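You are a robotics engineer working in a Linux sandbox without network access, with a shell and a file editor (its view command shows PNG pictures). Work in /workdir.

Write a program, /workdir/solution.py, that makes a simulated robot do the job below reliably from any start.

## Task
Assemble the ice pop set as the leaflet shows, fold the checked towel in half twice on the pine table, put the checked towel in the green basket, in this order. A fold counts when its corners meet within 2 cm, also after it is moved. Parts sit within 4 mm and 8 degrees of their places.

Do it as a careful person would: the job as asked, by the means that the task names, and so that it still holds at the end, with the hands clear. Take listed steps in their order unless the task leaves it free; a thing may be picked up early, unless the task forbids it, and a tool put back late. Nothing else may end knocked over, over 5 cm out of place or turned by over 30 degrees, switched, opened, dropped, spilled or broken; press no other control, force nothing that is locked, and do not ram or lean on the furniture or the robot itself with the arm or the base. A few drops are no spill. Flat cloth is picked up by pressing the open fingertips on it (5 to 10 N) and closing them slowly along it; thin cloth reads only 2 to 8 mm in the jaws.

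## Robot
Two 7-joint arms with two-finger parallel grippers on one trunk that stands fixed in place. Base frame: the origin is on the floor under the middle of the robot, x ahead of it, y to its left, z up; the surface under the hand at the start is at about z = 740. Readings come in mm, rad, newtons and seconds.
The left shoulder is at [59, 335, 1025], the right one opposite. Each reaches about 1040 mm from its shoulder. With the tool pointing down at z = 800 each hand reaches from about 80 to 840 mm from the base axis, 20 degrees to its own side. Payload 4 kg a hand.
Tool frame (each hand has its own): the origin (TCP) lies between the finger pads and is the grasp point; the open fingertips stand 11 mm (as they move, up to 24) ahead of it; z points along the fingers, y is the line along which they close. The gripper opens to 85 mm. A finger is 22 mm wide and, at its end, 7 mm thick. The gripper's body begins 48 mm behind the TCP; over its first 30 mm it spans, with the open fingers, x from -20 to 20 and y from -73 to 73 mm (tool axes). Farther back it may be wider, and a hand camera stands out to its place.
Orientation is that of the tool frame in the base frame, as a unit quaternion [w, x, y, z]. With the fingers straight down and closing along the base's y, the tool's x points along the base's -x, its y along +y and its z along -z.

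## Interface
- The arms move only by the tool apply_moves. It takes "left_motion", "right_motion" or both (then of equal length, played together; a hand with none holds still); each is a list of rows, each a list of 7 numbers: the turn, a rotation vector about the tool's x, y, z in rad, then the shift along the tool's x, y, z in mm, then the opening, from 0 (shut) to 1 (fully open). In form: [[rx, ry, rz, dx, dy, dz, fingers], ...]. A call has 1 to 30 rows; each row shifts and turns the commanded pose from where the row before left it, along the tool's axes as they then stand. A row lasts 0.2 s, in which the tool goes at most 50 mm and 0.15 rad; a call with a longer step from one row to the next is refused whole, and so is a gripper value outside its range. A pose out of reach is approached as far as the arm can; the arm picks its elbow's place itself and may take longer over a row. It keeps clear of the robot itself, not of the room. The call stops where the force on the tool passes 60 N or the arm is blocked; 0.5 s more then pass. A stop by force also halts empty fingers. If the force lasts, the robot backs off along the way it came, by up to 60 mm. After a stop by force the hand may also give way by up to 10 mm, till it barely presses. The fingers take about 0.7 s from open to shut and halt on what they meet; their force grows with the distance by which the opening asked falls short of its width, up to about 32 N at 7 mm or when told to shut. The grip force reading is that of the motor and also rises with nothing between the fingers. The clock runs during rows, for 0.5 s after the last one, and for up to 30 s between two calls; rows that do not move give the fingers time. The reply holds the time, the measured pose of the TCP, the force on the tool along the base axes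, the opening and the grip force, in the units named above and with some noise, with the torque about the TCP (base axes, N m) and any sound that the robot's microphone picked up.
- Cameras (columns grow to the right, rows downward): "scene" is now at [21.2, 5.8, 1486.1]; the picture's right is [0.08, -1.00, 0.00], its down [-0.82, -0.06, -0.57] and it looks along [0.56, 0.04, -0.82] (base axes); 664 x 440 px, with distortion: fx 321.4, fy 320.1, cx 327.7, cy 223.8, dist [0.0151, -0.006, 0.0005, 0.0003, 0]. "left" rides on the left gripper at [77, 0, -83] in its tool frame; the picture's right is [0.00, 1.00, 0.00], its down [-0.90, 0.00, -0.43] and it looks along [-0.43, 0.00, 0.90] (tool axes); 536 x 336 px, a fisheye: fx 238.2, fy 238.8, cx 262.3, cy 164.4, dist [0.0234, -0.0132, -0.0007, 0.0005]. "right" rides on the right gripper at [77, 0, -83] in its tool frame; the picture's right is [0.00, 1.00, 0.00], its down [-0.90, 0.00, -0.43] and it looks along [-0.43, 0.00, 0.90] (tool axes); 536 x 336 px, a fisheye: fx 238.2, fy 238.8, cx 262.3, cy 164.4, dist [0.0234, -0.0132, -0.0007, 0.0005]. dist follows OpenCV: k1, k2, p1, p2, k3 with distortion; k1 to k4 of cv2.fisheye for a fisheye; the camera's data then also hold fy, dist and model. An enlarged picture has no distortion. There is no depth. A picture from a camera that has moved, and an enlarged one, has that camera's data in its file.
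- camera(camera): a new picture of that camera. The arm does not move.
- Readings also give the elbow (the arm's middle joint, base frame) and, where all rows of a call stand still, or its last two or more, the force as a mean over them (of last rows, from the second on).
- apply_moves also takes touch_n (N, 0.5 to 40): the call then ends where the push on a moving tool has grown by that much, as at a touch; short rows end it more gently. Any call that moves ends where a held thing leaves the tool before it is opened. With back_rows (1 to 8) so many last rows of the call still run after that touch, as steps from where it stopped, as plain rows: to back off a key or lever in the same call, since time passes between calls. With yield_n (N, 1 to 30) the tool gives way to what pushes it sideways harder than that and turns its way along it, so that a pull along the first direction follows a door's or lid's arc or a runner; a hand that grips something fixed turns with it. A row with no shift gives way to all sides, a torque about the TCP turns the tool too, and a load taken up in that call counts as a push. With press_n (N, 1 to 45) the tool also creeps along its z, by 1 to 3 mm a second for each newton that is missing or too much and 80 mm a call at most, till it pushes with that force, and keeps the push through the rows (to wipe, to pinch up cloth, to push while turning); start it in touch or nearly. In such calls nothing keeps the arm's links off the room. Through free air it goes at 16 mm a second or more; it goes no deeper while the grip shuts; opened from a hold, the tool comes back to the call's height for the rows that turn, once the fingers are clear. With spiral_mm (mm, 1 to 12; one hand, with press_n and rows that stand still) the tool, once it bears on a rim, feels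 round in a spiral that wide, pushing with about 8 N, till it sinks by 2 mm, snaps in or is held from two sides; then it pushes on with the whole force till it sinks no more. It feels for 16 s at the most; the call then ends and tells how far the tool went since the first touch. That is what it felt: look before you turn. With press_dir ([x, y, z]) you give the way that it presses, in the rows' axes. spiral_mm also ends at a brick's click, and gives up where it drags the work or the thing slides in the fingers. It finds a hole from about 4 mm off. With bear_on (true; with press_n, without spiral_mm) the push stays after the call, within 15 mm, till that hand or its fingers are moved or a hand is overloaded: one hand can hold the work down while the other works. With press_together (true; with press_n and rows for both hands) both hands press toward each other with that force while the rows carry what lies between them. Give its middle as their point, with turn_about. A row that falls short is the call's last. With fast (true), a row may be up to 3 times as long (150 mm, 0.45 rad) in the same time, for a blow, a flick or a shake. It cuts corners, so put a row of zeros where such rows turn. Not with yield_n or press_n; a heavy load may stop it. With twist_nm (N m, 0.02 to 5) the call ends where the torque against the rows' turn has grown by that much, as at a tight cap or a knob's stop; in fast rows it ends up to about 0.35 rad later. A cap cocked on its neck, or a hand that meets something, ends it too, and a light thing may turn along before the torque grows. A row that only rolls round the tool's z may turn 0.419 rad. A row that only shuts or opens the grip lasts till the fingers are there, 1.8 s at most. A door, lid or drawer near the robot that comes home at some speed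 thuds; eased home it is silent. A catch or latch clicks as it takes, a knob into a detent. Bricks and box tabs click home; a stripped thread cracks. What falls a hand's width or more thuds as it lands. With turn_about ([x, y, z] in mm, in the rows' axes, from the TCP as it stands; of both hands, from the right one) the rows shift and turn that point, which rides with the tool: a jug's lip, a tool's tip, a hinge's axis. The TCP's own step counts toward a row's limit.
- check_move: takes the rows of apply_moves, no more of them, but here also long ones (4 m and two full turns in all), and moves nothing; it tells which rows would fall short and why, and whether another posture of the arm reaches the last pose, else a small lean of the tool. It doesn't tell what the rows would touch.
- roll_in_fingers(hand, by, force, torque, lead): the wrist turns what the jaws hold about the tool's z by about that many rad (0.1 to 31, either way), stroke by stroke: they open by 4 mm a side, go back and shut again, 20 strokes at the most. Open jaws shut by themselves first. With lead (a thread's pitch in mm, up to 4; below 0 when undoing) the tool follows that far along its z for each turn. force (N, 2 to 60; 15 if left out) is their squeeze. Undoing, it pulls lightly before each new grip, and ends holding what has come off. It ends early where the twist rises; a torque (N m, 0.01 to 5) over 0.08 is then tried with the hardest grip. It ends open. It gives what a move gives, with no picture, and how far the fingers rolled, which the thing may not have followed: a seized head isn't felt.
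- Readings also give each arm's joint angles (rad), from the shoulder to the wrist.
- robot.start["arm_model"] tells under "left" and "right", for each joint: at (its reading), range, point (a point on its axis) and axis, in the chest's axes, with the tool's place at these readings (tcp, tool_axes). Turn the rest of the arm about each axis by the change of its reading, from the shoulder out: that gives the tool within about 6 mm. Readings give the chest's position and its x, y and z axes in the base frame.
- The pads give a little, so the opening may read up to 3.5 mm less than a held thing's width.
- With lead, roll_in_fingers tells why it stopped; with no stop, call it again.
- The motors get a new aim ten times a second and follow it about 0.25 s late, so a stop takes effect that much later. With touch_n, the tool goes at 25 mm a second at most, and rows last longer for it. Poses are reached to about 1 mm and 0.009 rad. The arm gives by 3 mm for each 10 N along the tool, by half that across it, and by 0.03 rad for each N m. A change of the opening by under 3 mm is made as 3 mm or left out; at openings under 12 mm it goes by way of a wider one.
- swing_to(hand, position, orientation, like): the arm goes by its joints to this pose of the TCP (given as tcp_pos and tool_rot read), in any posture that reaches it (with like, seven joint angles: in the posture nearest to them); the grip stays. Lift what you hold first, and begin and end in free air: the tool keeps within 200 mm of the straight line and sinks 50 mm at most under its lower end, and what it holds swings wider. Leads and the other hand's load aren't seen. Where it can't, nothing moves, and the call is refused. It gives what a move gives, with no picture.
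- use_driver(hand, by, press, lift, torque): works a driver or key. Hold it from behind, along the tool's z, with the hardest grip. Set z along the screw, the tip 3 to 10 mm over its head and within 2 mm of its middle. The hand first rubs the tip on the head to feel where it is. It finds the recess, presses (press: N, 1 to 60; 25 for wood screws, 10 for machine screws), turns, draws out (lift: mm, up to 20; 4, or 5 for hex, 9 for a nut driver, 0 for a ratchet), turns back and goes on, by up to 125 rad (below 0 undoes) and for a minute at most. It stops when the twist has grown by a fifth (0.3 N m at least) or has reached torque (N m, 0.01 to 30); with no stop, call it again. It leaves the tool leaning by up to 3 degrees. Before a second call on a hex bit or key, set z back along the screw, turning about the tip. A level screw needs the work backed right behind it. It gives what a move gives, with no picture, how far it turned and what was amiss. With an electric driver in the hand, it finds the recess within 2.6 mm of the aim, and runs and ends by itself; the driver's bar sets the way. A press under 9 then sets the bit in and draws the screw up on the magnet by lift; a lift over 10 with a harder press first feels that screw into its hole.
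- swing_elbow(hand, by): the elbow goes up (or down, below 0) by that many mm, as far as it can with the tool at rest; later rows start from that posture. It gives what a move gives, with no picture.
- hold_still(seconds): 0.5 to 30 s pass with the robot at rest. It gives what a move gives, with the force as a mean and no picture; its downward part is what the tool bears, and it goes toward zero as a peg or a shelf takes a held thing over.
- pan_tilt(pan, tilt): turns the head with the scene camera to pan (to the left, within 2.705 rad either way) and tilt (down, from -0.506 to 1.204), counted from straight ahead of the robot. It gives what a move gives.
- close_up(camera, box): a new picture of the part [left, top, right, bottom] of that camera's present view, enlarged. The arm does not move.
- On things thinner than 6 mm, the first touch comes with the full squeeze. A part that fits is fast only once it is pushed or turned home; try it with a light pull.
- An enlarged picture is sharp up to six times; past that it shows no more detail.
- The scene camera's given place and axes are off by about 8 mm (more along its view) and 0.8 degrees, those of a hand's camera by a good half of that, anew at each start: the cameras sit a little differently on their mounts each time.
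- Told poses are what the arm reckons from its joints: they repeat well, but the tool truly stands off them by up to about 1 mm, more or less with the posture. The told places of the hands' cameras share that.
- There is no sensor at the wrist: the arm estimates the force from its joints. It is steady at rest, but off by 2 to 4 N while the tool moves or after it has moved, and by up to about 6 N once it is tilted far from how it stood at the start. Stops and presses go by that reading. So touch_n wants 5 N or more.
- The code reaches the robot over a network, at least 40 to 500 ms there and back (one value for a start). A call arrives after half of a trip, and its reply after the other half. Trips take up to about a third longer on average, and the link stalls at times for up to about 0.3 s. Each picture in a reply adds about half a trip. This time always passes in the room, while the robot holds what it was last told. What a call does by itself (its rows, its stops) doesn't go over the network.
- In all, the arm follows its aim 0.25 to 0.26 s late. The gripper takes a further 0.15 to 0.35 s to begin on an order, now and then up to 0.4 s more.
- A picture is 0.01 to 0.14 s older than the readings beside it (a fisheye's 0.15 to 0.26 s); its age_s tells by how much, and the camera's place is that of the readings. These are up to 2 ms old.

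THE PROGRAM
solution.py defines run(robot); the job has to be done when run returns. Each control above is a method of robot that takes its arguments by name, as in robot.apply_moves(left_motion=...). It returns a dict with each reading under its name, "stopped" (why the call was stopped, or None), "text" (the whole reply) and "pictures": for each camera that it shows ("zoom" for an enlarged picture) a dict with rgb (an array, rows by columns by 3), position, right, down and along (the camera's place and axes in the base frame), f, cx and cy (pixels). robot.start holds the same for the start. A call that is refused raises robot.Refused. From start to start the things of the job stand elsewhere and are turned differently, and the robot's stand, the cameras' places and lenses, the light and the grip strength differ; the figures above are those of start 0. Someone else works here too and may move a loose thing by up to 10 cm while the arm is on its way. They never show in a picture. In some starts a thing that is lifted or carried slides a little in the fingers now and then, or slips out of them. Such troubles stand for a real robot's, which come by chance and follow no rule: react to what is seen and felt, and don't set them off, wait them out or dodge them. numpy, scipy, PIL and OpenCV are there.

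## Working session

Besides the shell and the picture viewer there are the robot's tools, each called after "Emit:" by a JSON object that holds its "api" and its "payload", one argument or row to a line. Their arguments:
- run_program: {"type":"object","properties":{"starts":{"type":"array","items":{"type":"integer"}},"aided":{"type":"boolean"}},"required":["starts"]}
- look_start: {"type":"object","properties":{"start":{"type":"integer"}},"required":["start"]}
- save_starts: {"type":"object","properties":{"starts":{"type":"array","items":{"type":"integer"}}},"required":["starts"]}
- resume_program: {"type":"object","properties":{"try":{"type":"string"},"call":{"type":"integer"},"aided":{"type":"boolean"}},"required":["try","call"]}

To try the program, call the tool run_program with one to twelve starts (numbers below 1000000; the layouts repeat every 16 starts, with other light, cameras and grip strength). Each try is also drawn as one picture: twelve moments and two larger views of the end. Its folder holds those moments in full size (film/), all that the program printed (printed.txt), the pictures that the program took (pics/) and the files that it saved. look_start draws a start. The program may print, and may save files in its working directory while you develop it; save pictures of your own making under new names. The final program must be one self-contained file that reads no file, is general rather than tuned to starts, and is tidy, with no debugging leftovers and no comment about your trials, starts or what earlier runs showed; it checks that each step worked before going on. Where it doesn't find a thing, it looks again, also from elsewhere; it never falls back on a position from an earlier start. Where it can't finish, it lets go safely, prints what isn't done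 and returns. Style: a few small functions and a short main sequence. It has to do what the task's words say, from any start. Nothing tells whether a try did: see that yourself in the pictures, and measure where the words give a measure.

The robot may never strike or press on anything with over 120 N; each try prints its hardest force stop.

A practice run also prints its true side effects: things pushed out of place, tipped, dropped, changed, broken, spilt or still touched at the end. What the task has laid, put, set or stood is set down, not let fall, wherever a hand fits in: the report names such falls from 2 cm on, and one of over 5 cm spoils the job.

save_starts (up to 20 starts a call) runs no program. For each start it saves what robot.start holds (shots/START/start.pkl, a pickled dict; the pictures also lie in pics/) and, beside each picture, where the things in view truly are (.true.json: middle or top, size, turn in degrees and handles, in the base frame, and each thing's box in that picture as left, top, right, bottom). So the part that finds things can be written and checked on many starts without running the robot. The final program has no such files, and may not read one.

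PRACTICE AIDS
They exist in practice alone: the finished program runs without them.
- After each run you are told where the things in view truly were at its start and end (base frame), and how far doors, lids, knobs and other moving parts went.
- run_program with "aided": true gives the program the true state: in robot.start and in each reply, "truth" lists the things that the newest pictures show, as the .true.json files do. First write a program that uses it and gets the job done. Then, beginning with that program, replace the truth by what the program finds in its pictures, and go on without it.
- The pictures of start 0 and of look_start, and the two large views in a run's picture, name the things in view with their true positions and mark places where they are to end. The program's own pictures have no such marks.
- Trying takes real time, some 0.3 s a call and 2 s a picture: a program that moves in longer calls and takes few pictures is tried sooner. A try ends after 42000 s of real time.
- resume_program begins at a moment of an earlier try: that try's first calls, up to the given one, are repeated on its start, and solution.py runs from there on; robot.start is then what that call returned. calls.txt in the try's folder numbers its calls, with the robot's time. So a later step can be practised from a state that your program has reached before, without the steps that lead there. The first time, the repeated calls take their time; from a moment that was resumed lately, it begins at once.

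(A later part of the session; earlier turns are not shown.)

```bash
cd /workdir && cat src/a_base.py src/b_kin.py src/c_rig.py
```

```text
"""Assembles the ice pop set, folds the checked towel twice and lays it in the green basket.

Lengths are in mm, angles in rad and forces in N. A pose is a pair (position, rotation matrix).
"""
from contextlib import suppress
from dataclasses import dataclass, replace
from functools import cache, partial
from itertools import islice

import cv2
import numpy as np
from scipy import ndimage
from scipy.optimize import least_squares
from scipy.spatial import ConvexHull, KDTree
from scipy.spatial.transform import Rotation
from scipy.stats import theilslopes

UP = np.array([0.0, 0.0, 1.0])
TABLE = 740.0


class Unfinished(Exception):
    """A step could not be done."""


class Mishap(Exception):
    """Something was not as expected; the step is tried again after a new look."""


# ---------------------------------------------------------------- geometry

def norm(v):
    return np.linalg.norm(v, axis=-1)


def unit(v):
    v = np.asarray(v, float)
    return v / np.maximum(norm(v), 1e-9)[..., None]


def turn(rotation_vector):
    return Rotation.from_rotvec(rotation_vector).as_matrix()


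def turn_of(matrix):
    return Rotation.from_matrix(matrix).as_rotvec()


def turn_onto(a, b):
    """The smallest rotation vector that takes the unit vector a to b."""
    return unit(np.cross(a, b)) * np.arctan2(norm(np.cross(a, b)), a @ b)


def heading(angle):
    angle = np.asarray(angle, float)
    return np.stack([np.cos(angle), np.sin(angle), 0 * angle], axis=-1)


def frame(z, y):
    """The rotation whose z axis is z and whose y axis is nearest to y."""
    z = unit(z)
    x = unit(np.cross(y, z))
    return np.stack(np.broadcast_arrays(x, np.cross(z, x), z), axis=-1)


def shifted(pose, by):
    return pose[0] + by, pose[1]


def backed(pose, by):
    """The pose drawn back along the fingers."""
    return pose[0] - by * pose[1][..., 2], pose[1]


# ---------------------------------------------------------------- the arms

UPPER_ARM, FOREARM, WRIST_TO_TCP = 420.8, 314.4, 309.5
JOINT_LOW = np.array([-1.9, -0.9, -3.05, 0.035, -2.6, 0.12, -2.95])
JOINT_HIGH = np.array([1.9, 2.2, 3.05, 2.53, 2.6, 2.04, 2.95])
SIDE = {"left": 1.0, "right": -1.0}
FULL_OPENING = 85.0
CAMERA_ON_HAND = np.array([77.0, 0.0, -83.0])


def posture(hand, p, R):
    """Joint angles with the elbow up for N tool poses, and the room left to their limits."""
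    p, R, side = np.reshape(p, (-1, 3)), np.reshape(R, (-1, 3, 3)), SIDE[hand]
    reach = p - WRIST_TO_TCP * R[:, :, 2] - [60.0, 335.0 * side, 1025.0]
    length = norm(reach)
    lift = np.arccos(np.clip((UPPER_ARM**2 - FOREARM**2 + length**2) / (2 * length * UPPER_ARM), -1, 1))
    bend = np.arccos(np.clip((length**2 - UPPER_ARM**2 - FOREARM**2) / (2 * FOREARM * UPPER_ARM), -1, 1))
    swivel, lean = np.arctan2(reach[:, 1], reach[:, 0]), np.arccos(reach[:, 2] / length) - lift
    forearm = Rotation.from_euler("ZY", np.column_stack([swivel, lean + bend])).as_matrix()
    wrist = forearm.transpose(0, 2, 1) @ R * [-1, -1, 1]
    q = np.column_stack([
        -side * swivel, lean, 0 * lean, bend, side * np.arctan2(wrist[:, 1, 2], wrist[:, 0, 2]),
        np.arccos(np.clip(wrist[:, 2, 2], -1, 1)), side * np.arctan2(wrist[:, 2, 1], -wrist[:, 2, 0])])
    room = np.minimum(q - JOINT_LOW, JOINT_HIGH - q).min(axis=1)
    return q, np.minimum(room, (UPPER_ARM + FOREARM - 6 - length) / 60)


def fingertip(opening):
    """How far the fingertips stand ahead of the TCP."""
    return np.sqrt(57.15**2 - (opening / 2 - 6) ** 2) - 33


def by_tips(point, R, opening=0.0):
    """The tool pose that puts the fingertips at the point."""
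    return point - R[:, 2] * fingertip(opening), R


def between(a, b, step=45.0, rows=None):
    """Poses one row apart on the straight way from a to b."""
    swing = turn_of(a[1].T @ b[1])
    rows = rows or int(max(norm(b[0] - a[0]) / step, norm(swing) / 0.14)) + 1
    return [(a[0] + (b[0] - a[0]) * t, a[1] @ turn(swing * t)) for t in np.arange(1, rows + 1) / rows]


def sweep(hand, a, b):
    """Poses on the straight way from a to b, turned as evenly moving joints would turn the tool."""
    first, last = (posture(hand, *pose)[0][0] for pose in (a, b))
    side, poses = SIDE[hand], []
    for t in (0.2, 0.4, 0.6, 0.8):
        q = first + (last - first) * t
        arm = Rotation.from_euler("ZY", [-side * q[0], q[1] + q[3]])
        wrist = Rotation.from_euler("ZYZ", [side * q[4], q[5], side * q[6]])
        poses.append((a[0] + (b[0] - a[0]) * t, (arm * wrist).as_matrix() * [-1, -1, 1]))
    return [*poses, b]


def viewpoint(eye, target, azimuth):
    """The tool pose that puts the hand's camera at eye, on that side of the hand, facing target."""
    R = frame(np.subtract(target, eye), -np.cross(UP, heading(azimuth))) @ turn([0, 0.2, 0])
    return eye - R @ CAMERA_ON_HAND, R


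# ---------------------------------------------------------------- moving and looking

class View:
    """An undistorted picture with its camera, whose told place can be corrected."""

    def __init__(self, camera, picture, mount, error, hands, subject=None):
        self.camera, self.mount, self.rgb, self.subject = camera, mount, picture["rgb"], subject
        self.hands = [p + box(*part) @ R.T for p, R, opening in hands for part in gripper(opening)[:9]]
        self.likeness = cache(partial(likeness, self.rgb))
        self.f, self.centre = picture["f"], np.array([picture["cx"], picture["cy"]])
        self.told_eye = np.array(picture["position"], float)
        self.told_axes = np.column_stack([picture[k] for k in ("right", "down", "along")])
        self.size = np.array(self.rgb.shape[1::-1])
        self.correct(error)

    def correct(self, error):
        self.eye = self.told_eye + self.mount @ error[:3]
        self.axes = turn(self.mount @ error[3:]) @ self.told_axes

    def project(self, points):
        local = (points - self.eye) @ self.axes
        return self.centre + self.f * local[..., :2] / np.maximum(local[..., 2:], 1.0)

    def rays(self, pixels):
        flat = (pixels - self.centre) / self.f
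        return unit(np.concatenate([flat, np.ones_like(flat[..., :1])], axis=-1) @ self.axes.T)

    def on_level(self, pixels, z):
        rays = self.rays(pixels)
        return self.eye + rays * ((z - self.eye[2]) / rays[..., 2])[..., None]

    def shows(self, points, border=1):
        pixels = self.project(points)
        return ((pixels > border) & (pixels < self.size - 1 - border)).all(axis=-1)

    def read(self, image, points):
        return sample(image, self.project(points))


def sample(image, pixels):
    """The image's values at these pixel positions, interpolated."""
    flat = pixels.reshape(-1, 2).astype(np.float32)
    padded = np.zeros((len(flat) // 1024 + 1, 1024, 2), np.float32)
    padded.reshape(-1, 2)[:len(flat)] = flat
    values = cv2.remap(image, padded, None, cv2.INTER_LINEAR, borderMode=cv2.BORDER_CONSTANT)
    values = values.reshape(-1, *image.shape[2:])[:len(flat)]
    return values.reshape(pixels.shape[:-1] + image.shape[2:])


class Rig:
    """The robot, with the poses last asked of its hands and the errors of its cameras."""

    def __init__(self, robot):
        self.robot, self.state = robot, robot.start
        self.aim = {hand: self.pose(hand) for hand in SIDE}
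        self.opening = {hand: FULL_OPENING for hand in SIDE}
        self.lens = dict(robot.start["pictures"])
        self.error = {camera: np.zeros(6) for camera in self.lens}

    def call(self, control, **arguments):
        reply = getattr(self.robot, control)(**arguments)
        if "left_tcp_pos" in reply:
            self.state = reply
        return reply

    def pose(self, hand):
        w, x, y, z = self.state[hand + "_tool_rot"]
        return np.array(self.state[hand + "_tcp_pos"]), Rotation.from_quat([x, y, z, w]).as_matrix()

    def width(self, hand):
        return self.state[hand + "_gripper_width"]

    def force(self, hand):
        return np.array(self.state[hand + "_ft_force"])

    def rows(self, hand, way, openings=None):
        rows, (p0, R0) = [], self.aim[hand]
        for (p, R), opening in zip(way, openings or [self.opening[hand]] * len(way)):
            rows.append([*map(float, turn_of(R0.T @ R)), *map(float, R0.T @ (p - p0)),
                         float(opening) / FULL_OPENING])
            p0, R0 = p, R
        return rows

    def follow(self, ways, openings=None, **options):
        """Plays one row for each pose in ways, a list for each hand. False if that was cut short."""
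        rows = {hand: self.rows(hand, way, openings) for hand, way in ways.items()}
        for first in range(0, len(next(iter(rows.values()))), 30):
            motions = {hand + "_motion": rows[hand][first:first + 30] for hand in ways}
            reply = self.call("apply_moves", **motions, **options)
            for hand in ways:
                self.opening[hand] = motions[hand + "_motion"][-1][6] * FULL_OPENING
            if reply["stopped"] or "out of reach" in reply["text"]:
                self.aim.update({hand: self.pose(hand) for hand in ways})
                return False
        self.aim.update({hand: way[-1] for hand, way in ways.items()})
        return True

    def route(self, hand, poses, step=45.0):
        stops = [self.aim[hand], *poses]
        return [pose for a, b in zip(stops, stops[1:]) for pose in between(a, b, step)]

    def move(self, hand, *poses, step=45.0, **options):
        """Goes in straight lines through the poses. False if that was cut short."""
        way = self.route(hand, poses, step)
        return self.follow({hand: way + way[-1:]}, **options)

    def go(self, hand, *poses, **options):
        if not self.move(hand, *poses, **options):
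            raise Mishap(f"the {hand} hand was stopped ({self.state['stopped'] or 'out of reach'})")

    def go_together(self, *stops, step=45.0):
        """Takes both hands through the stops, each with a pose for either hand, in the same time."""
        ways = {hand: [] for hand in SIDE}
        for a, b in zip([self.aim, *stops], stops):
            rows = max(len(between(a[hand], b[hand], step)) for hand in SIDE)
            for hand in SIDE:
                ways[hand] += between(a[hand], b[hand], step, rows)
        if not self.follow({hand: way + way[-1:] for hand, way in ways.items()}):
            raise Mishap(f"the hands were stopped ({self.state['stopped'] or 'out of reach'})")

    def grip(self, hand, *openings):
        return self.follow({hand: [self.aim[hand]] * len(openings)}, list(openings))

    def press(self, ways, openings, force):
        """Follows the ways with the fingertips pressed on the table. The arm gives 0.3 mm a newton."""
        self.follow(ways, openings, press_n=force)
        self.aim.update({hand: (self.pose(hand)[0] - 0.3 * force * UP, self.aim[hand][1]) for hand in ways})

    def rise(self, hand):
        """Lifts the empty hand straight up to the height for carrying, and takes its aim anew."""
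        for _ in range(3):
            if self.aim[hand][0][2] < CARRY - 5:
                self.move(hand, way_up(self.aim[hand])[0], step=30)
                self.aim[hand] = self.pose(hand)[0], self.aim[hand][1]

    def reaches(self, hand, poses):
        """Whether the arm could go in straight lines through the poses."""
        way = self.route(hand, poses)
        rows = self.rows(hand, way[::-(len(way) // 30 + 1)][::-1])
        return "every row is in reach" in self.call("check_move", **{hand + "_motion": rows})["text"]

    def travel(self, hand, pose):
        """Goes to a pose in free air, turning the way that the wrist allows."""
        now, poses = self.state[hand + "_joint angles"], sweep(hand, self.aim[hand], pose)
        elbow_up = abs(now[0]) < 2 and now[1] > -0.9 and abs(now[2]) < 1.2 and now[5] > 0
        if elbow_up and self.reaches(hand, poses):
            self.go(hand, *poses)
        else:
            self.swing(hand, pose)

    def swing(self, hand, pose):
        """Goes by the joints to the pose, with the elbow up."""
        x, y, z, w = map(float, Rotation.from_matrix(pose[1]).as_quat())
        self.call("swing_to", hand=hand, position=list(map(float, pose[0])),
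                  orientation=[w, x, y, z], like=list(map(float, posture(hand, *pose)[0][0])))
        self.aim[hand] = pose

    def face_table(self):
        self.call("pan_tilt", pan=0.05, tilt=0.95)
        self.lens["scene"] = self.call("camera", camera="scene")["pictures"]["scene"]

    def look(self, camera, point, radius):
        """A picture from that camera, as it stands, of what lies within radius of point."""
        lens = self.lens[camera]
        eye = lens["position"]
        axes = np.column_stack([lens[k] for k in ("right", "down", "along")])
        mount = np.eye(3)
        if camera in SIDE:
            p, mount = self.pose(camera)
            eye, axes = p + mount @ CAMERA_ON_HAND, mount @ frame([-0.43, 0, 0.9], [-0.9, 0, -0.43])
        x, y, depth = (point - eye) @ axes
        depth = max(depth, 0.3 * np.hypot(x, y))
        corners = (np.array([[-1, -1], [1, -1], [1, 1], [-1, 1]]) * radius + [x, y]) / depth
        if camera in SIDE:
            corners = unit(corners) * np.arctan(norm(corners))[:, None]
        u, v = (corners * lens["f"] + [lens["cx"], lens["cy"]]).T
        size = np.array(lens["rgb"].shape[1::-1])
        low = np.clip([max(u[0], u[3]), max(v[0], v[1])], 0, size - 24)
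        high = np.clip([min(u[1], u[2]), min(v[2], v[3])], low + 24, size)
        reply = self.call("close_up", camera=camera, box=[*map(float, low), *map(float, high)])
        hands = [(*self.pose(hand), self.width(hand)) for hand in SIDE]
        return View(camera, reply["pictures"]["zoom"], mount, self.error[camera], hands, (point, radius))
```

```bash
cd /workdir && cat src/j_fold.py
```

```text
# ---------------------------------------------------------------- folding the towel

PARKED = {"left": (380.0, 560.0, 1080.0), "right": (430.0, -520.0, 1000.0)}
PINCH_INSET, TAUT = 17.0, 456.0
OVERHANG, GRIP_LINE = 27.0, 60.0

# Ways of the hand that holds the towel's end: how far to the left, how high, and its pitch in degrees.
LIFTING = [(5, 35, 25), (40, 200, 50)]
TURNING_OVER = [(20, 410, 62), (-20, 485, 60), (-20, 380, 68), (200, 300, 90), (450, 150, 105),
                (370, 200, 95), (285, 210, 85)]
FOLDING_BACK = [(220, 213, 85), (136, 176, 80), (79, 106, 80), (37, 53, 70), (11, 26, 55), (0, 18, 45)]
LAYING_IN = [(332, 300, 50), (332, 242, 50), (247, 215, 50), (102, 80, 55), (72, 22, 60)]
SPARE, SHIFT, BEND = 2.0, 0.0, 15


def park(rig):
    """Takes both hands out of the head's picture."""
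    for hand, place in PARKED.items():
        rig.rise(hand)
        if norm(rig.aim[hand][0] - place) > 5:
            rig.travel(hand, (np.array(place), frame(-UP, [SIDE[hand], 0, 0])))


def search(rig, find, point, radius):
    """What find makes of that area as the head sees it, or else as the right hand does from other places."""
    for eye in [None, None, *TOWEL_EYES]:
        view = look_from(rig, "right", *eye, point, radius) if eye else rig.look("scene", point, radius)
        with suppress(Mishap):
            return find(view)
    raise Unfinished("the towel, the basket or the table's edge was not found")


def see_towel(rig, edge):
    """A close picture of the towel from the head, and the points that it covers."""
    park(rig)
    rough = search(rig, lambda view: sheet_of(cloth_points(view, edge)), TOWEL_AREA + [100, 0, 0], 480)
    park(rig)
    view = rig.look("scene", rough.middle, rough.length / 2 + 80)
    return view, cloth_points(view, edge)


def check_unmoved(rig, view):
    if has_moved(view, rig.look("scene", *view.subject)):
        raise Mishap("the towel has been moved")


def fold_lengthwise(rig, view, points, edge):
    """Pinches both ends of the middle line, lifts it so that the halves hang, and draws them out flat."""
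    towel = sheet_of(points)
    middle_line = points[abs((points - towel.middle) @ towel.far) < 12]
    ends = np.percentile((middle_line - towel.corner) @ towel.left, [0.2, 99.8]) + [PINCH_INSET, -PINCH_INSET]
    spots = {hand: (towel.at(along, towel.width / 2), frame(-UP, towel.far * SIDE[hand]))
             for hand, along in zip(("right", "left"), ends)}
    for hand, spot in spots.items():
        rig.opening[hand] = 56.0
        rig.travel(hand, shifted(spot, 210 * UP))
    rig.go_together({hand: by_tips(p + 12 * UP, R, 56) for hand, (p, R) in spots.items()})
    check_unmoved(rig, view)
    for openings in ([56] * 6, [42, 28, 14, 0, 0, 0]):
        rig.press({hand: [rig.aim[hand]] * len(openings) for hand in SIDE}, openings, 7)
    if min(map(rig.width, SIDE)) < 0.8:
        raise Mishap("the pinch missed the towel")

    x, y, _ = towel.middle
    crease = np.array([x + np.clip(560 - x, 40, 135), min(y, edge + 290), TABLE])

    def holding(back, height, lean=0.0):
        return {hand: by_tips(crease + [-back, side * TAUT / 2, height], turn([0, lean, 0]) @ frame(-UP, [side, 0, 0]))
                for hand, side in SIDE.items()}

    lifted = {hand: by_tips(towel.middle + towel.left * SIDE[hand] * (TAUT / 2 - 4) + 165 * UP, R)
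              for hand, (_, R) in spots.items()}
    rig.go_together(lifted, holding(280, 171), holding(270, 161), holding(190, 126), holding(35, 26, 0.26),
                    holding(0, 13, 0.26), step=28)
    rig.follow({hand: [rig.aim[hand]] * 2 for hand in SIDE}, [30, 30])
    rig.go_together({hand: backed(rig.aim[hand], 50) for hand in SIDE}, holding(20, 195), step=30)


def drag(rig, view, towel, y):
    """Presses on the folded towel near its right end and slides that end to y, square to the table's edge."""
    spot, R = towel.at(OVERHANG + 38, TOWEL_WIDTH / 4), frame(-UP, -towel.far)
    rig.opening["right"] = 75.0
    rig.travel("right", (spot + 110 * UP, R))
    rig.go("right", by_tips(spot + 16 * UP, R, 75))
    check_unmoved(rig, view)
    rig.press({"right": [rig.aim["right"]] * 7}, [75] * 7, 9)
    goal = np.array([min(spot[0], 480), y + OVERHANG + 38, rig.aim["right"][0][2]])
    way = rig.route("right", [(goal, frame(-UP, [-1, 0, 0]))], 20)
    rig.press({"right": way + way[-1:]}, None, 9)


def bring_over_edge(rig, view, points, edge):
    """Slides the towel until its right end stands out over the table's edge. Returns that end and its picture."""
    if points[:, 1].min() < edge + 8:
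        drag(rig, view, corner_part(points), edge + 70)
        raise Mishap("the towel hung over the edge")
    drag(rig, view, corner_part(points), edge - OVERHANG)
    view, points = see_towel(rig, edge)
    end = corner_part(points)
    if points[:, 1].min() > edge + 8:
        raise Mishap("the towel did not slide to the edge")
    return view, replace(end, corner=end.at((edge - OVERHANG - end.at(0, GRIP_LINE)[1]) / end.left[1], 0))


def flat_pose(sheet, across, slant, along, height, pitch):
    """The pose that holds cloth by its faces there: the fingers point left, outward by slant and down by pitch."""
    level = frame(turn(-UP * np.radians(slant)) @ sheet.left, -UP)
    return by_tips(sheet.at(along, across, height), turn(-sheet.far * np.radians(pitch)) @ level)


def bite(end, slant):
    """How far the fingertips can get over the towel's end and stay off the table's edge."""
    return OVERHANG - 2 - 11 * abs(np.sin(np.radians(slant) - np.arctan2(end.far[1], end.far[0])))


def in_reach(poses, room=0.04):
    return all(posture("right", *pose)[1][0] > room for pose in poses)


def gripping(end, slant, thickness, opening, back=0.0, rise=0.0):
    """The pose for the overhanging end; as the fingers close, the lower one comes up just off the table's edge."""
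    along = bite(end, slant) + opening / 2 * np.sin(np.radians(BEND)) - back
    return flat_pose(end, GRIP_LINE, slant, along, thickness - opening / 9 + rise, BEND)


def grip_slants(end):
    """The slants at which the arm reaches the overhanging end."""
    return [s for s in range(10, 60, 5) if in_reach([gripping(end, s, 3, FULL_OPENING, 40)])] or [30]


def take_end(rig, view, end, slant, thickness):
    """Grips all layers of the overhanging end by their faces, and begins to lift."""
    pose, depth = partial(gripping, end, slant, thickness), bite(end, slant)
    outside = [pose(FULL_OPENING, 40, 70), pose(FULL_OPENING, 40)]
    rig.opening["right"] = FULL_OPENING
    rig.travel("right", flat_pose(end, GRIP_LINE, slant, depth - 50, 170, 40))
    rig.go("right", *outside, step=35)
    check_unmoved(rig, view)
    rig.go("right", pose(FULL_OPENING), step=35)
    openings = [60, 35, 14, 0, 0]
    rig.follow({"right": list(map(pose, openings))}, openings)
    if not 0.55 * thickness < rig.width("right") < thickness + 4:
        rig.grip("right", 60, 60)
        rig.go("right", *outside[::-1], step=20)
        raise Mishap("the towel's end is not flat in the fingers")
    rig.go("right", *carrying(end, slant, depth, LIFTING), step=30)


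def carrying(sheet, slant, start, stops, across=0.0):
    """Poses for the stops. The slant changes where the upper arm would else stand upright and spin round."""
    way, slants = [], sorted(range(-20, 60, 5), key=lambda s: abs(s - slant))
    for along, height, pitch in stops:
        poses = [flat_pose(sheet, GRIP_LINE + across, s, start + along, height, pitch) for s in slants]
        joints, room = posture("right", *zip(*poses))
        way.append(poses[np.argmax((joints[:, 1] > 0.14) & (room > 0.04))])
    return way


def fold_crosswise(rig, view, points, edge):
    """Turns the strip over end for end, then folds the held end back onto the other."""
    view, end = bring_over_edge(rig, view, points, edge)
    slant = grip_slants(end)[0]
    depth = bite(end, slant)
    take_end(rig, view, end, slant, 3)
    rig.go("right", *carrying(end, slant, depth, TURNING_OVER), step=30)
    under = corner_part(cloth_points(rig.look("scene", end.at(170, 80), 200), edge))
    rig.go("right", *carrying(under, slant, depth - SPARE, FOLDING_BACK, SHIFT), step=25)
    rig.grip("right", 16, 16)
    rig.go("right", *[shifted(rig.aim["right"], rise * UP - back * under.left) for back, rise in ((25, 4), (40, 50))],
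           step=12)


# ---------------------------------------------------------------- laying the towel in the basket

def laying_way(basket, slant):
    """How far the hand must depart from that slant and the best pitch to lay the towel in, and the poses."""
    sides = np.linspace(0, 1, 60)[:, None]
    corners = [basket.at(a * basket.length, b * basket.width) for a, b in ((0, 0), (1, 0), (1, 1), (0, 1), (0, 0))]
    walls = np.concatenate([a + (b - a) * sides + UP * height
                            for a, b in zip(corners, corners[1:]) for height in (20, 35, 50)])
    across, total, way = (basket.width - TOWEL_WIDTH / 2) / 2 + GRIP_LINE + 2, 0.0, []
    for along, height, pitch in LAYING_IN:
        choices = sorted((abs(s - slant) + 0.4 * abs(p - pitch), s, p)
                         for s in range(-20, 65, 5) for p in range(40, 105, 5))
        for cost, s, p in choices:
            pose = flat_pose(basket, across, s, along, height, p)
            if in_reach([pose], 0.15) and clearance(pose, 28, walls) > 3:
                total += cost * (3 if height < 100 else 0.3)
                way.append(pose)
                break
        else:
            raise Unfinished("the basket is out of reach")
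    return total, way


def lay_in_basket(rig, view, points, edge):
    """Carries the towel hanging from its loose ends and lays it on the basket's floor, fold first."""
    view, end = bring_over_edge(rig, view, points, edge)
    basket = search(rig, find_basket, BASKET_AREA, 330)
    slant = min(grip_slants(end), key=lambda s: laying_way(basket, s)[0] + 0.5 * s)
    take_end(rig, view, end, slant, 5)
    rig.go("right", flat_pose(end, GRIP_LINE + 70, slant, 60, 300, 45), step=30)
    for _ in range(3):
        way = laying_way(basket, slant)[1]
        rig.go("right", way[0], step=30)
        expected = basket
        with suppress(Mishap):
            basket = find_basket(rig.look("scene", BASKET_AREA, 330))
        if norm(basket.corner - expected.corner) < 12:
            break
    if not rig.reaches("right", way[1:]):
        rig.swing("right", way[0])
    rig.go("right", *way[1:], step=20)
    rig.grip("right", 28, 28)
    clear = shifted(way[-1], 45 * UP - 25 * expected.left)
    rig.move("right", shifted(way[-1], 16 * UP - 10 * expected.left), clear, step=10)
    rig.move("right", backed(clear, 120))


def is_in_basket(rig, points):
    basket = search(rig, find_basket, BASKET_AREA, 330)
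    return np.percentile(basket.beyond(points), 99) < 15


def let_go(rig):
    """Lowers what the hands still hold of the towel, opens them and takes them up."""
    holding = [hand for hand in SIDE if rig.opening[hand] < 1]
    if holding:
        drop = min(rig.aim[hand][0][2] for hand in holding) - TABLE - 40
        steps = np.linspace(0, max(drop, 0), 13)[1:]
        rig.follow({hand: [shifted(rig.aim[hand], -UP * step) for step in steps] for hand in holding}, touch_n=10)
    for hand in holding:
        rig.grip(hand, 40, 40)
    for hand in SIDE:
        rig.rise(hand)


def handle_towel(rig, edge, action, size, is_done):
    """Does the action on the towel, which must be of that size, until a new look shows it done."""
    for _ in range(6):
        try:
            view, points = see_towel(rig, edge)
            if is_done(points):
                return
            if not sheet_of(points).measures(*size):
                raise Unfinished("the towel does not lie flat and even")
            action(rig, view, points, edge)
        except Mishap as mishap:
            print("Looking again:", mishap)
            let_go(rig)
    raise Unfinished("the towel could not be taken up")


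FLAT, STRIP, QUARTER = [(TOWEL_LENGTH / a - 12, TOWEL_WIDTH / b) for a, b in ((1, 1), (1, 2), (2, 2))]


def fold_twice(rig):
    park(rig)
    rig.edge = search(rig, find_edge, TOWEL_AREA - [0, 200, 0], 400)
    handle_towel(rig, rig.edge, fold_lengthwise, FLAT, lambda points: sheet_of(points).measures(*STRIP))
    handle_towel(rig, rig.edge, fold_crosswise, STRIP, lambda points: sheet_of(points).measures(*QUARTER))


def stow(rig):
    handle_towel(rig, rig.edge, lay_in_basket, QUARTER, partial(is_in_basket, rig))
```

```bash
cd /workdir && cat src/h_assemble.py src/i_towel.py
```

```text
# ---------------------------------------------------------------- assembling the ice pop set

PARTS_AREA, TOWEL_AREA = np.array([520.0, 280.0, TABLE + 10]), np.array([450.0, -170.0, TABLE])
PARTS_EYES = [((350, 300, 1170), 140), ((520, 560, 1170), 90), ((660, 300, 1150), 0),
              ((520, 30, 1160), -90), ((500, 280, 1180), -30)]
TOWEL_EYES = [((300, -330, 1130), -150), ((450, -430, 1130), -90), ((620, -200, 1130), 0), ((450, 20, 1130), 90)]


def look_from(rig, hand, eye, azimuth, target, radius):
    rig.travel(hand, viewpoint(np.array(eye, float), target, np.radians(azimuth)))
    return rig.look(hand, target, radius)


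def survey(rig):
    """Pictures of the parts from all round; the left hand stays out of the head's picture."""
    views = [look_from(rig, "left", *eye, PARTS_AREA, 400) for eye in PARTS_EYES[:2]]
    views.append(rig.look("scene", PARTS_AREA, 380))
    return views + [look_from(rig, "left", *eye, PARTS_AREA, 400) for eye in PARTS_EYES[2:]]


def first_survey(rig):
    """Looks over the whole table, corrects the cameras and leaves the right hand watching the parts."""
    rig.face_table()
    look_from(rig, "left", *PARTS_EYES[0], PARTS_AREA, 400)
    extra = [look_from(rig, "right", *eye, TOWEL_AREA, 330) for eye in TOWEL_EYES]
    extra.append(look_from(rig, "right", (400, -400, 1180), -90, PARTS_AREA, 400))
    extra.append(rig.look("scene", TOWEL_AREA, 260))
    views = survey(rig)
    extra.append(look_from(rig, "left", (470, 170, 1120), 45, TOWEL_AREA + [0, 170, 0], 300))
    if calibrate(views + extra, rig.error) > 1:
        raise Mishap("the cameras disagree")
    return views


def deviation(a, b):
    """How far apart two poses of a part are, in mm and rad."""
    return norm(a.p - b.p), norm(turn_onto(a.axis, b.axis))


def is_seated(seat, views, others):
    part = fit(seat, views, others, COARSE[2:])
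    distance, angle = deviation(part, seat)
    return part.seen > 0.22 and distance < 5.5 and abs(part.p[2] - seat.p[2]) < 3.8 and angle < 0.13


def take_stock(views):
    """The bench as these pictures show it."""
    rack = find_rack(views)
    if not rack:
        raise Mishap("the rack was not seen")
    bench = Bench(rack, find_board(views), None, [], [])
    for number in reversed(range(len(SEATS))):
        under_stick = number < 4 and number + 4 in bench.filled
        if under_stick or is_seated(bench.seat(number), views, bench.things()):
            bench.filled.append(number)
    for kind in (*STICKS, "funnel", "mold"):
        wanted = sum(SEATS[n][0] == kind for n in range(len(SEATS)) if n not in bench.filled)
        if wanted:
            bench.loose += find_parts(views, kind, wanted, bench.things())
    bench.clutter = find_clutter(views, [t for t in bench.things() if t is not bench.board], bench.board)
    return bench


def close_ups(rig, point, radius=65):
    return [rig.look(camera, point, radius) for camera in ("left", "right", "scene")]


def measure(views, guesses, others):
    """The fit from the first guess, unless that from another is clearly better."""
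    fits = [fit(fit(guess, views, others), views, others, FINE) for guess in guesses]
    return max(fits, key=lambda thing: thing.seen + 0.06 * (thing is fits[0]))


def carried(pose, part, goal):
    """The tool's pose after the least motion that takes the part to the goal."""
    R = turn(turn_onto(part.axis, goal.axis))
    return goal.p + R @ (pose[0] - part.p), R @ pose[1]


def cross_to(rig, pose):
    """Takes the left hand up, over the table and down to the pose."""
    if rig.aim["left"][0][2] < CARRY + 1:
        rig.go("left", *way_up(rig.aim["left"]))
    above, inward = way_up(pose)
    rig.travel("left", inward)
    if norm(pose[0] - inward[0]) > 1:
        rig.go("left", above, pose)


def check_hold(rig, hold):
    if not -5 < rig.width("left") - hold.width < 2.5:
        raise Mishap("the part is not in the fingers")


def pick_up(rig, bench, plan):
    """Takes the plan's part. False if, seen from close by, it lies otherwise than was planned for."""
    rig.opening["left"] = plan.hold.width + PLAY
    cross_to(rig, backed(plan.pick, HOVER))
    guesses = [plan.part, pointed(plan.part, -plan.part.axis)] if plan.part.kind == "mold" else [plan.part]
    part = measure(close_ups(rig, plan.part.p), guesses, bench.things(but=plan.part))
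    if part.seen < 0.35:
        raise Mishap(f"the {part.kind} part is no longer there")
    bench.loose.remove(plan.part)
    distance, angle = deviation(part, plan.part)
    if distance > 5 or angle > 0.15:
        bench.loose.append(part)
        return False
    pose = carried(plan.pick, plan.part, part)
    rig.go("left", backed(pose, 35))
    rig.go("left", pose, touch_n=8)
    rig.grip("left", *[max(plan.hold.width - (4 if part.kind == "mold" else 9), 0)] * 2)
    check_hold(rig, plan.hold)
    rig.go("left", shifted(pose, 55 * (part.axis if part.axis[2] > 0.9 else UP)), step=14)
    return True


def held_part(rig, kind, hold, others):
    """The part as it really sits in the fingers, and the hold that this amounts to."""
    check_hold(rig, hold)
    p, R = rig.pose("left")
    pads = p + R[:, 2] * 15
    expected = Thing(kind, p - R @ hold.R.T @ hold.p, R @ hold.R.T)
    swings = [turn(R[:, 1] * angle) for angle in (0, -0.25, 0.25)]
    guesses = [Thing(kind, pads + S @ (expected.p - pads) - UP * drop, S @ expected.R)
               for S in swings for drop in (0, 10)]
    part = measure(close_ups(rig, expected.p), guesses, others)
    if part.seen < 0.3:
        raise Mishap("the part in the fingers was not seen")
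    return part, replace(hold, p=(p - part.p) @ part.R, R=part.R.T @ R)


def lower(rig, pose, depth):
    """Lowers the held part by feel over the last depth mm. False if it was held up short of the pose."""
    rig.go("left", way_up(pose)[0], shifted(pose, UP * (depth + 8)))
    rig.move("left", shifted(pose, -UP), touch_n=8)
    return rig.pose("left")[0][2] - pose[0][2] < 2.5


def track_rack(rig, bench):
    views = close_ups(rig, bench.rack.p + 20 * UP, 140)
    bench.rack = fit(bench.rack, views, bench.things(but=bench.rack), COARSE[2:])
    if bench.rack.seen < 0.25:
        raise Mishap("the rack is no longer there")


def put_down(rig, bench, plan):
    """Brings the held part to the plan's goal, aiming by what the cameras show of it over bare wood."""
    hold, goal, place = plan.hold, plan.goal, plan.place
    depth = 0 if plan.seat is None else {"mold": 28, "funnel": 43}.get(goal.kind, 54)
    for _ in range(4):
        cross_to(rig, way_up(shifted(place, [85, 0, 0]))[1])
        if plan.seat is not None:
            track_rack(rig, bench)
            goal = bench.seat(plan.seat)
        part, hold = held_part(rig, goal.kind, hold, bench.things())
        pose = carried(rig.aim["left"], part, goal)
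        if norm(pose[0] - place[0]) > 7 or norm(turn_of(pose[1].T @ place[1])) > 0.12:
            place = best_stance(goal, hold, bench.obstacles(), 20)[1]
            if not place:
                break
        elif lower(rig, pose, depth):
            rig.grip("left", *[hold.width + PLAY] * 2)
            rig.go("left", backed(rig.aim["left"], HOVER), step=20)
            return goal
    raise Mishap("the part would not go in")


def set_aside(rig, bench):
    """Lowers whatever the left hand still holds onto a free spot of the board."""
    if 3 < rig.width("left") > rig.opening["left"] + 1.5:
        spot, R = bench.free_spot(20 * UP[None])[0], rig.aim["left"][1]
        rig.move("left", way_up(rig.aim["left"])[0], way_up((spot, R))[0])
        rig.move("left", (spot + 15 * UP, R), touch_n=8)


def transfer(rig, bench):
    """Moves the next part, and notes where it then is."""
    plan = bench.next_plan()
    if not plan:
        raise Mishap("no part for the next step was found or could be gripped")
    if not pick_up(rig, bench, plan):
        return
    try:
        goal = put_down(rig, bench, plan)
    except Mishap:
        set_aside(rig, bench)
        raise
    views = close_ups(rig, goal.p)
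    if plan.seat is None:
        bench.loose.append(measure(views, [goal], bench.things()))
    elif is_seated(goal, views, bench.things()):
        bench.filled.append(plan.seat)
    else:
        raise Mishap(f"the {goal.kind} part does not sit right")


def withdraw(rig):
    """Brings the left hand clear of the table, empty."""
    if rig.aim["left"][0][2] < CARRY - 1:
        rig.grip("left", *[min(rig.width("left") + PLAY, FULL_OPENING)] * 2)
        rig.move("left", backed(rig.aim["left"], 30), step=15)
        rig.move("left", *way_up(rig.aim["left"]))


def assemble(rig):
    bench, calibrated = None, False
    for _ in range(30):
        try:
            if not bench:
                bench = take_stock(survey(rig) if calibrated else first_survey(rig))
                calibrated = True
            if not bench.next_seats():
                return
            transfer(rig, bench)
        except Mishap as mishap:
            print("Looking again:", mishap)
            withdraw(rig)
            bench = None
    raise Unfinished("the ice pop set is not assembled")


# ---------------------------------------------------------------- finding the towel, the basket and the edge

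TOWEL_LENGTH, TOWEL_WIDTH = 497.0, 314.0
BASKET_AREA = np.array([800.0, -100.0, TABLE])
CLOTH_GRID = table_grid((150, -700), (1150, 400), 1.5, TABLE + 3)


@dataclass
class Sheet:
    """A rectangle on the table: its near right corner, the way from there to the left, and its size."""
    corner: np.ndarray
    left: np.ndarray
    length: float
    width: float

    @property
    def far(self):
        return np.cross(self.left, UP)

    @property
    def middle(self):
        return self.at(self.length / 2, self.width / 2)

    def at(self, along, across, height=0.0):
        return self.corner + self.left * along + self.far * across + UP * height

    def measures(self, length, width):
        return abs(self.length - length) < 40 and abs(self.width - width) < 30

    def beyond(self, points):
        """How far outside the rectangle the points lie."""
        offsets = points - self.middle
        return np.maximum(abs(offsets @ self.left) - self.length / 2, abs(offsets @ self.far) - self.width / 2)


def largest_patch(mask):
    labels, count = ndimage.label(mask)
    return mask & (labels == 1 + np.argmax(np.bincount(labels.ravel(), minlength=count + 2)[1:]))


def red_checks(view):
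    return ndimage.binary_opening(view.read(view.likeness("towel"), CLOTH_GRID) > 0.7, np.ones((7, 7)))


def has_moved(before, after):
    """Whether the towel's red checks show elsewhere in the later picture."""
    red = red_checks(after)
    return np.sum(red & ~ndimage.binary_dilation(red_checks(before), iterations=3)) > 0.05 * red.sum()


def cloth_points(view, edge=-np.inf):
    """The points of the table top that the picture shows covered by the towel."""
    red = red_checks(view)
    if red.sum() < 300:
        raise Mishap("the towel was not seen")
    pale = view.read(view.likeness("pale"), CLOTH_GRID)
    cloth = (ndimage.distance_transform_edt(~red) < 22) & (pale > np.median(pale[red]) - 0.1)
    cloth = ndimage.binary_opening(cloth | red, np.ones((3, 3))) & (CLOTH_GRID[..., 1] > edge + 5)
    return CLOTH_GRID[largest_patch(ndimage.binary_fill_holes(cloth))] - 3 * UP


def borders(points, along, across):
    """Stations 6 mm apart along the points, but for the outer ones, and the least and most across at each."""
    stations, index = np.unique(np.round(points @ along / 6), return_inverse=True)
    if len(stations) < 8:
        raise Mishap("too little of the towel was seen")
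    inner = np.arange(len(stations))[2:-2]
    return [6 * stations[inner], *[np.array(extreme(points @ across, index, inner))
                                   for extreme in (ndimage.minimum, ndimage.maximum)]]


def sheet_of(points):
    """The rectangle that the points fill, set square to its near side."""
    angle = np.radians(cv2.minAreaRect(points[:, :2].astype(np.float32))[2])
    left = heading((angle - np.pi / 4) % (np.pi / 2) + np.pi / 4)
    stations, near, _ = borders(points, left, np.cross(left, UP))
    left = unit(left + np.cross(left, UP) * theilslopes(near, stations)[0])
    far = np.cross(left, UP)
    near_side, far_side = np.median(borders(points, left, far)[1:], axis=1)
    right_end, left_end = np.median(borders(points, far, left)[1:], axis=1)
    return Sheet(far * near_side + left * right_end + UP * TABLE, left, left_end - right_end, far_side - near_side)


def corner_part(points):
    """The rectangle of the towel's near right corner alone."""
    for axis, size in ((1, 160), (0, 100)):
        points = points[points[:, axis] < np.percentile(points[:, axis], 1) + size]
    return sheet_of(points)


def find_edge(view):
    """The y of the table's right edge beside the towel: where the wood gives way to the paler floor."""
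    towel = sheet_of(cloth_points(view))
    x, y, _ = towel.at(-3, towel.width / 2)
    grid = table_grid((x - 110, y - 250), (x + 110, y + 10), 1.0, TABLE)
    step = sum(ndimage.gaussian_filter1d(view.read(image, grid), 1.5, order=1) * sign for image, sign in
               ((view.likeness("pale"), -3), (np.log(view.rgb[..., 0] + np.float32(4)), 1)))
    score = np.percentile(step * view.shows(grid, 4), 30, axis=0)
    if score.max() < 0.02:
        raise Mishap("the table's edge was not seen")
    return grid[0, np.argmax(score), 1]


def find_basket(view):
    """The basket's floor."""
    grid = table_grid((450, -600), (1200, 400), 3, TABLE + 25)
    green = largest_patch(view.read(view.likeness("basket"), grid) > 0.5)
    if green.sum() < 1500:
        raise Mishap("the basket was not seen")
    corners = cv2.boxPoints(cv2.minAreaRect(grid[green][:, :2].astype(np.float32)))
    side = np.append(max(corners[:2] - corners[1:3], key=norm), 0)
    basket = Thing("basket", np.append(corners.mean(axis=0), TABLE), frame(UP, side * np.sign(side[1])))
    basket = fit(basket, [view], reaches=(20, 15, 10, *COARSE))
    if basket.seen < 0.4:
        raise Mishap("the basket was not made out")
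    return Sheet(basket.at([-107, -157, 0]), basket.R[:, 1], 314.0, 214.0)
```

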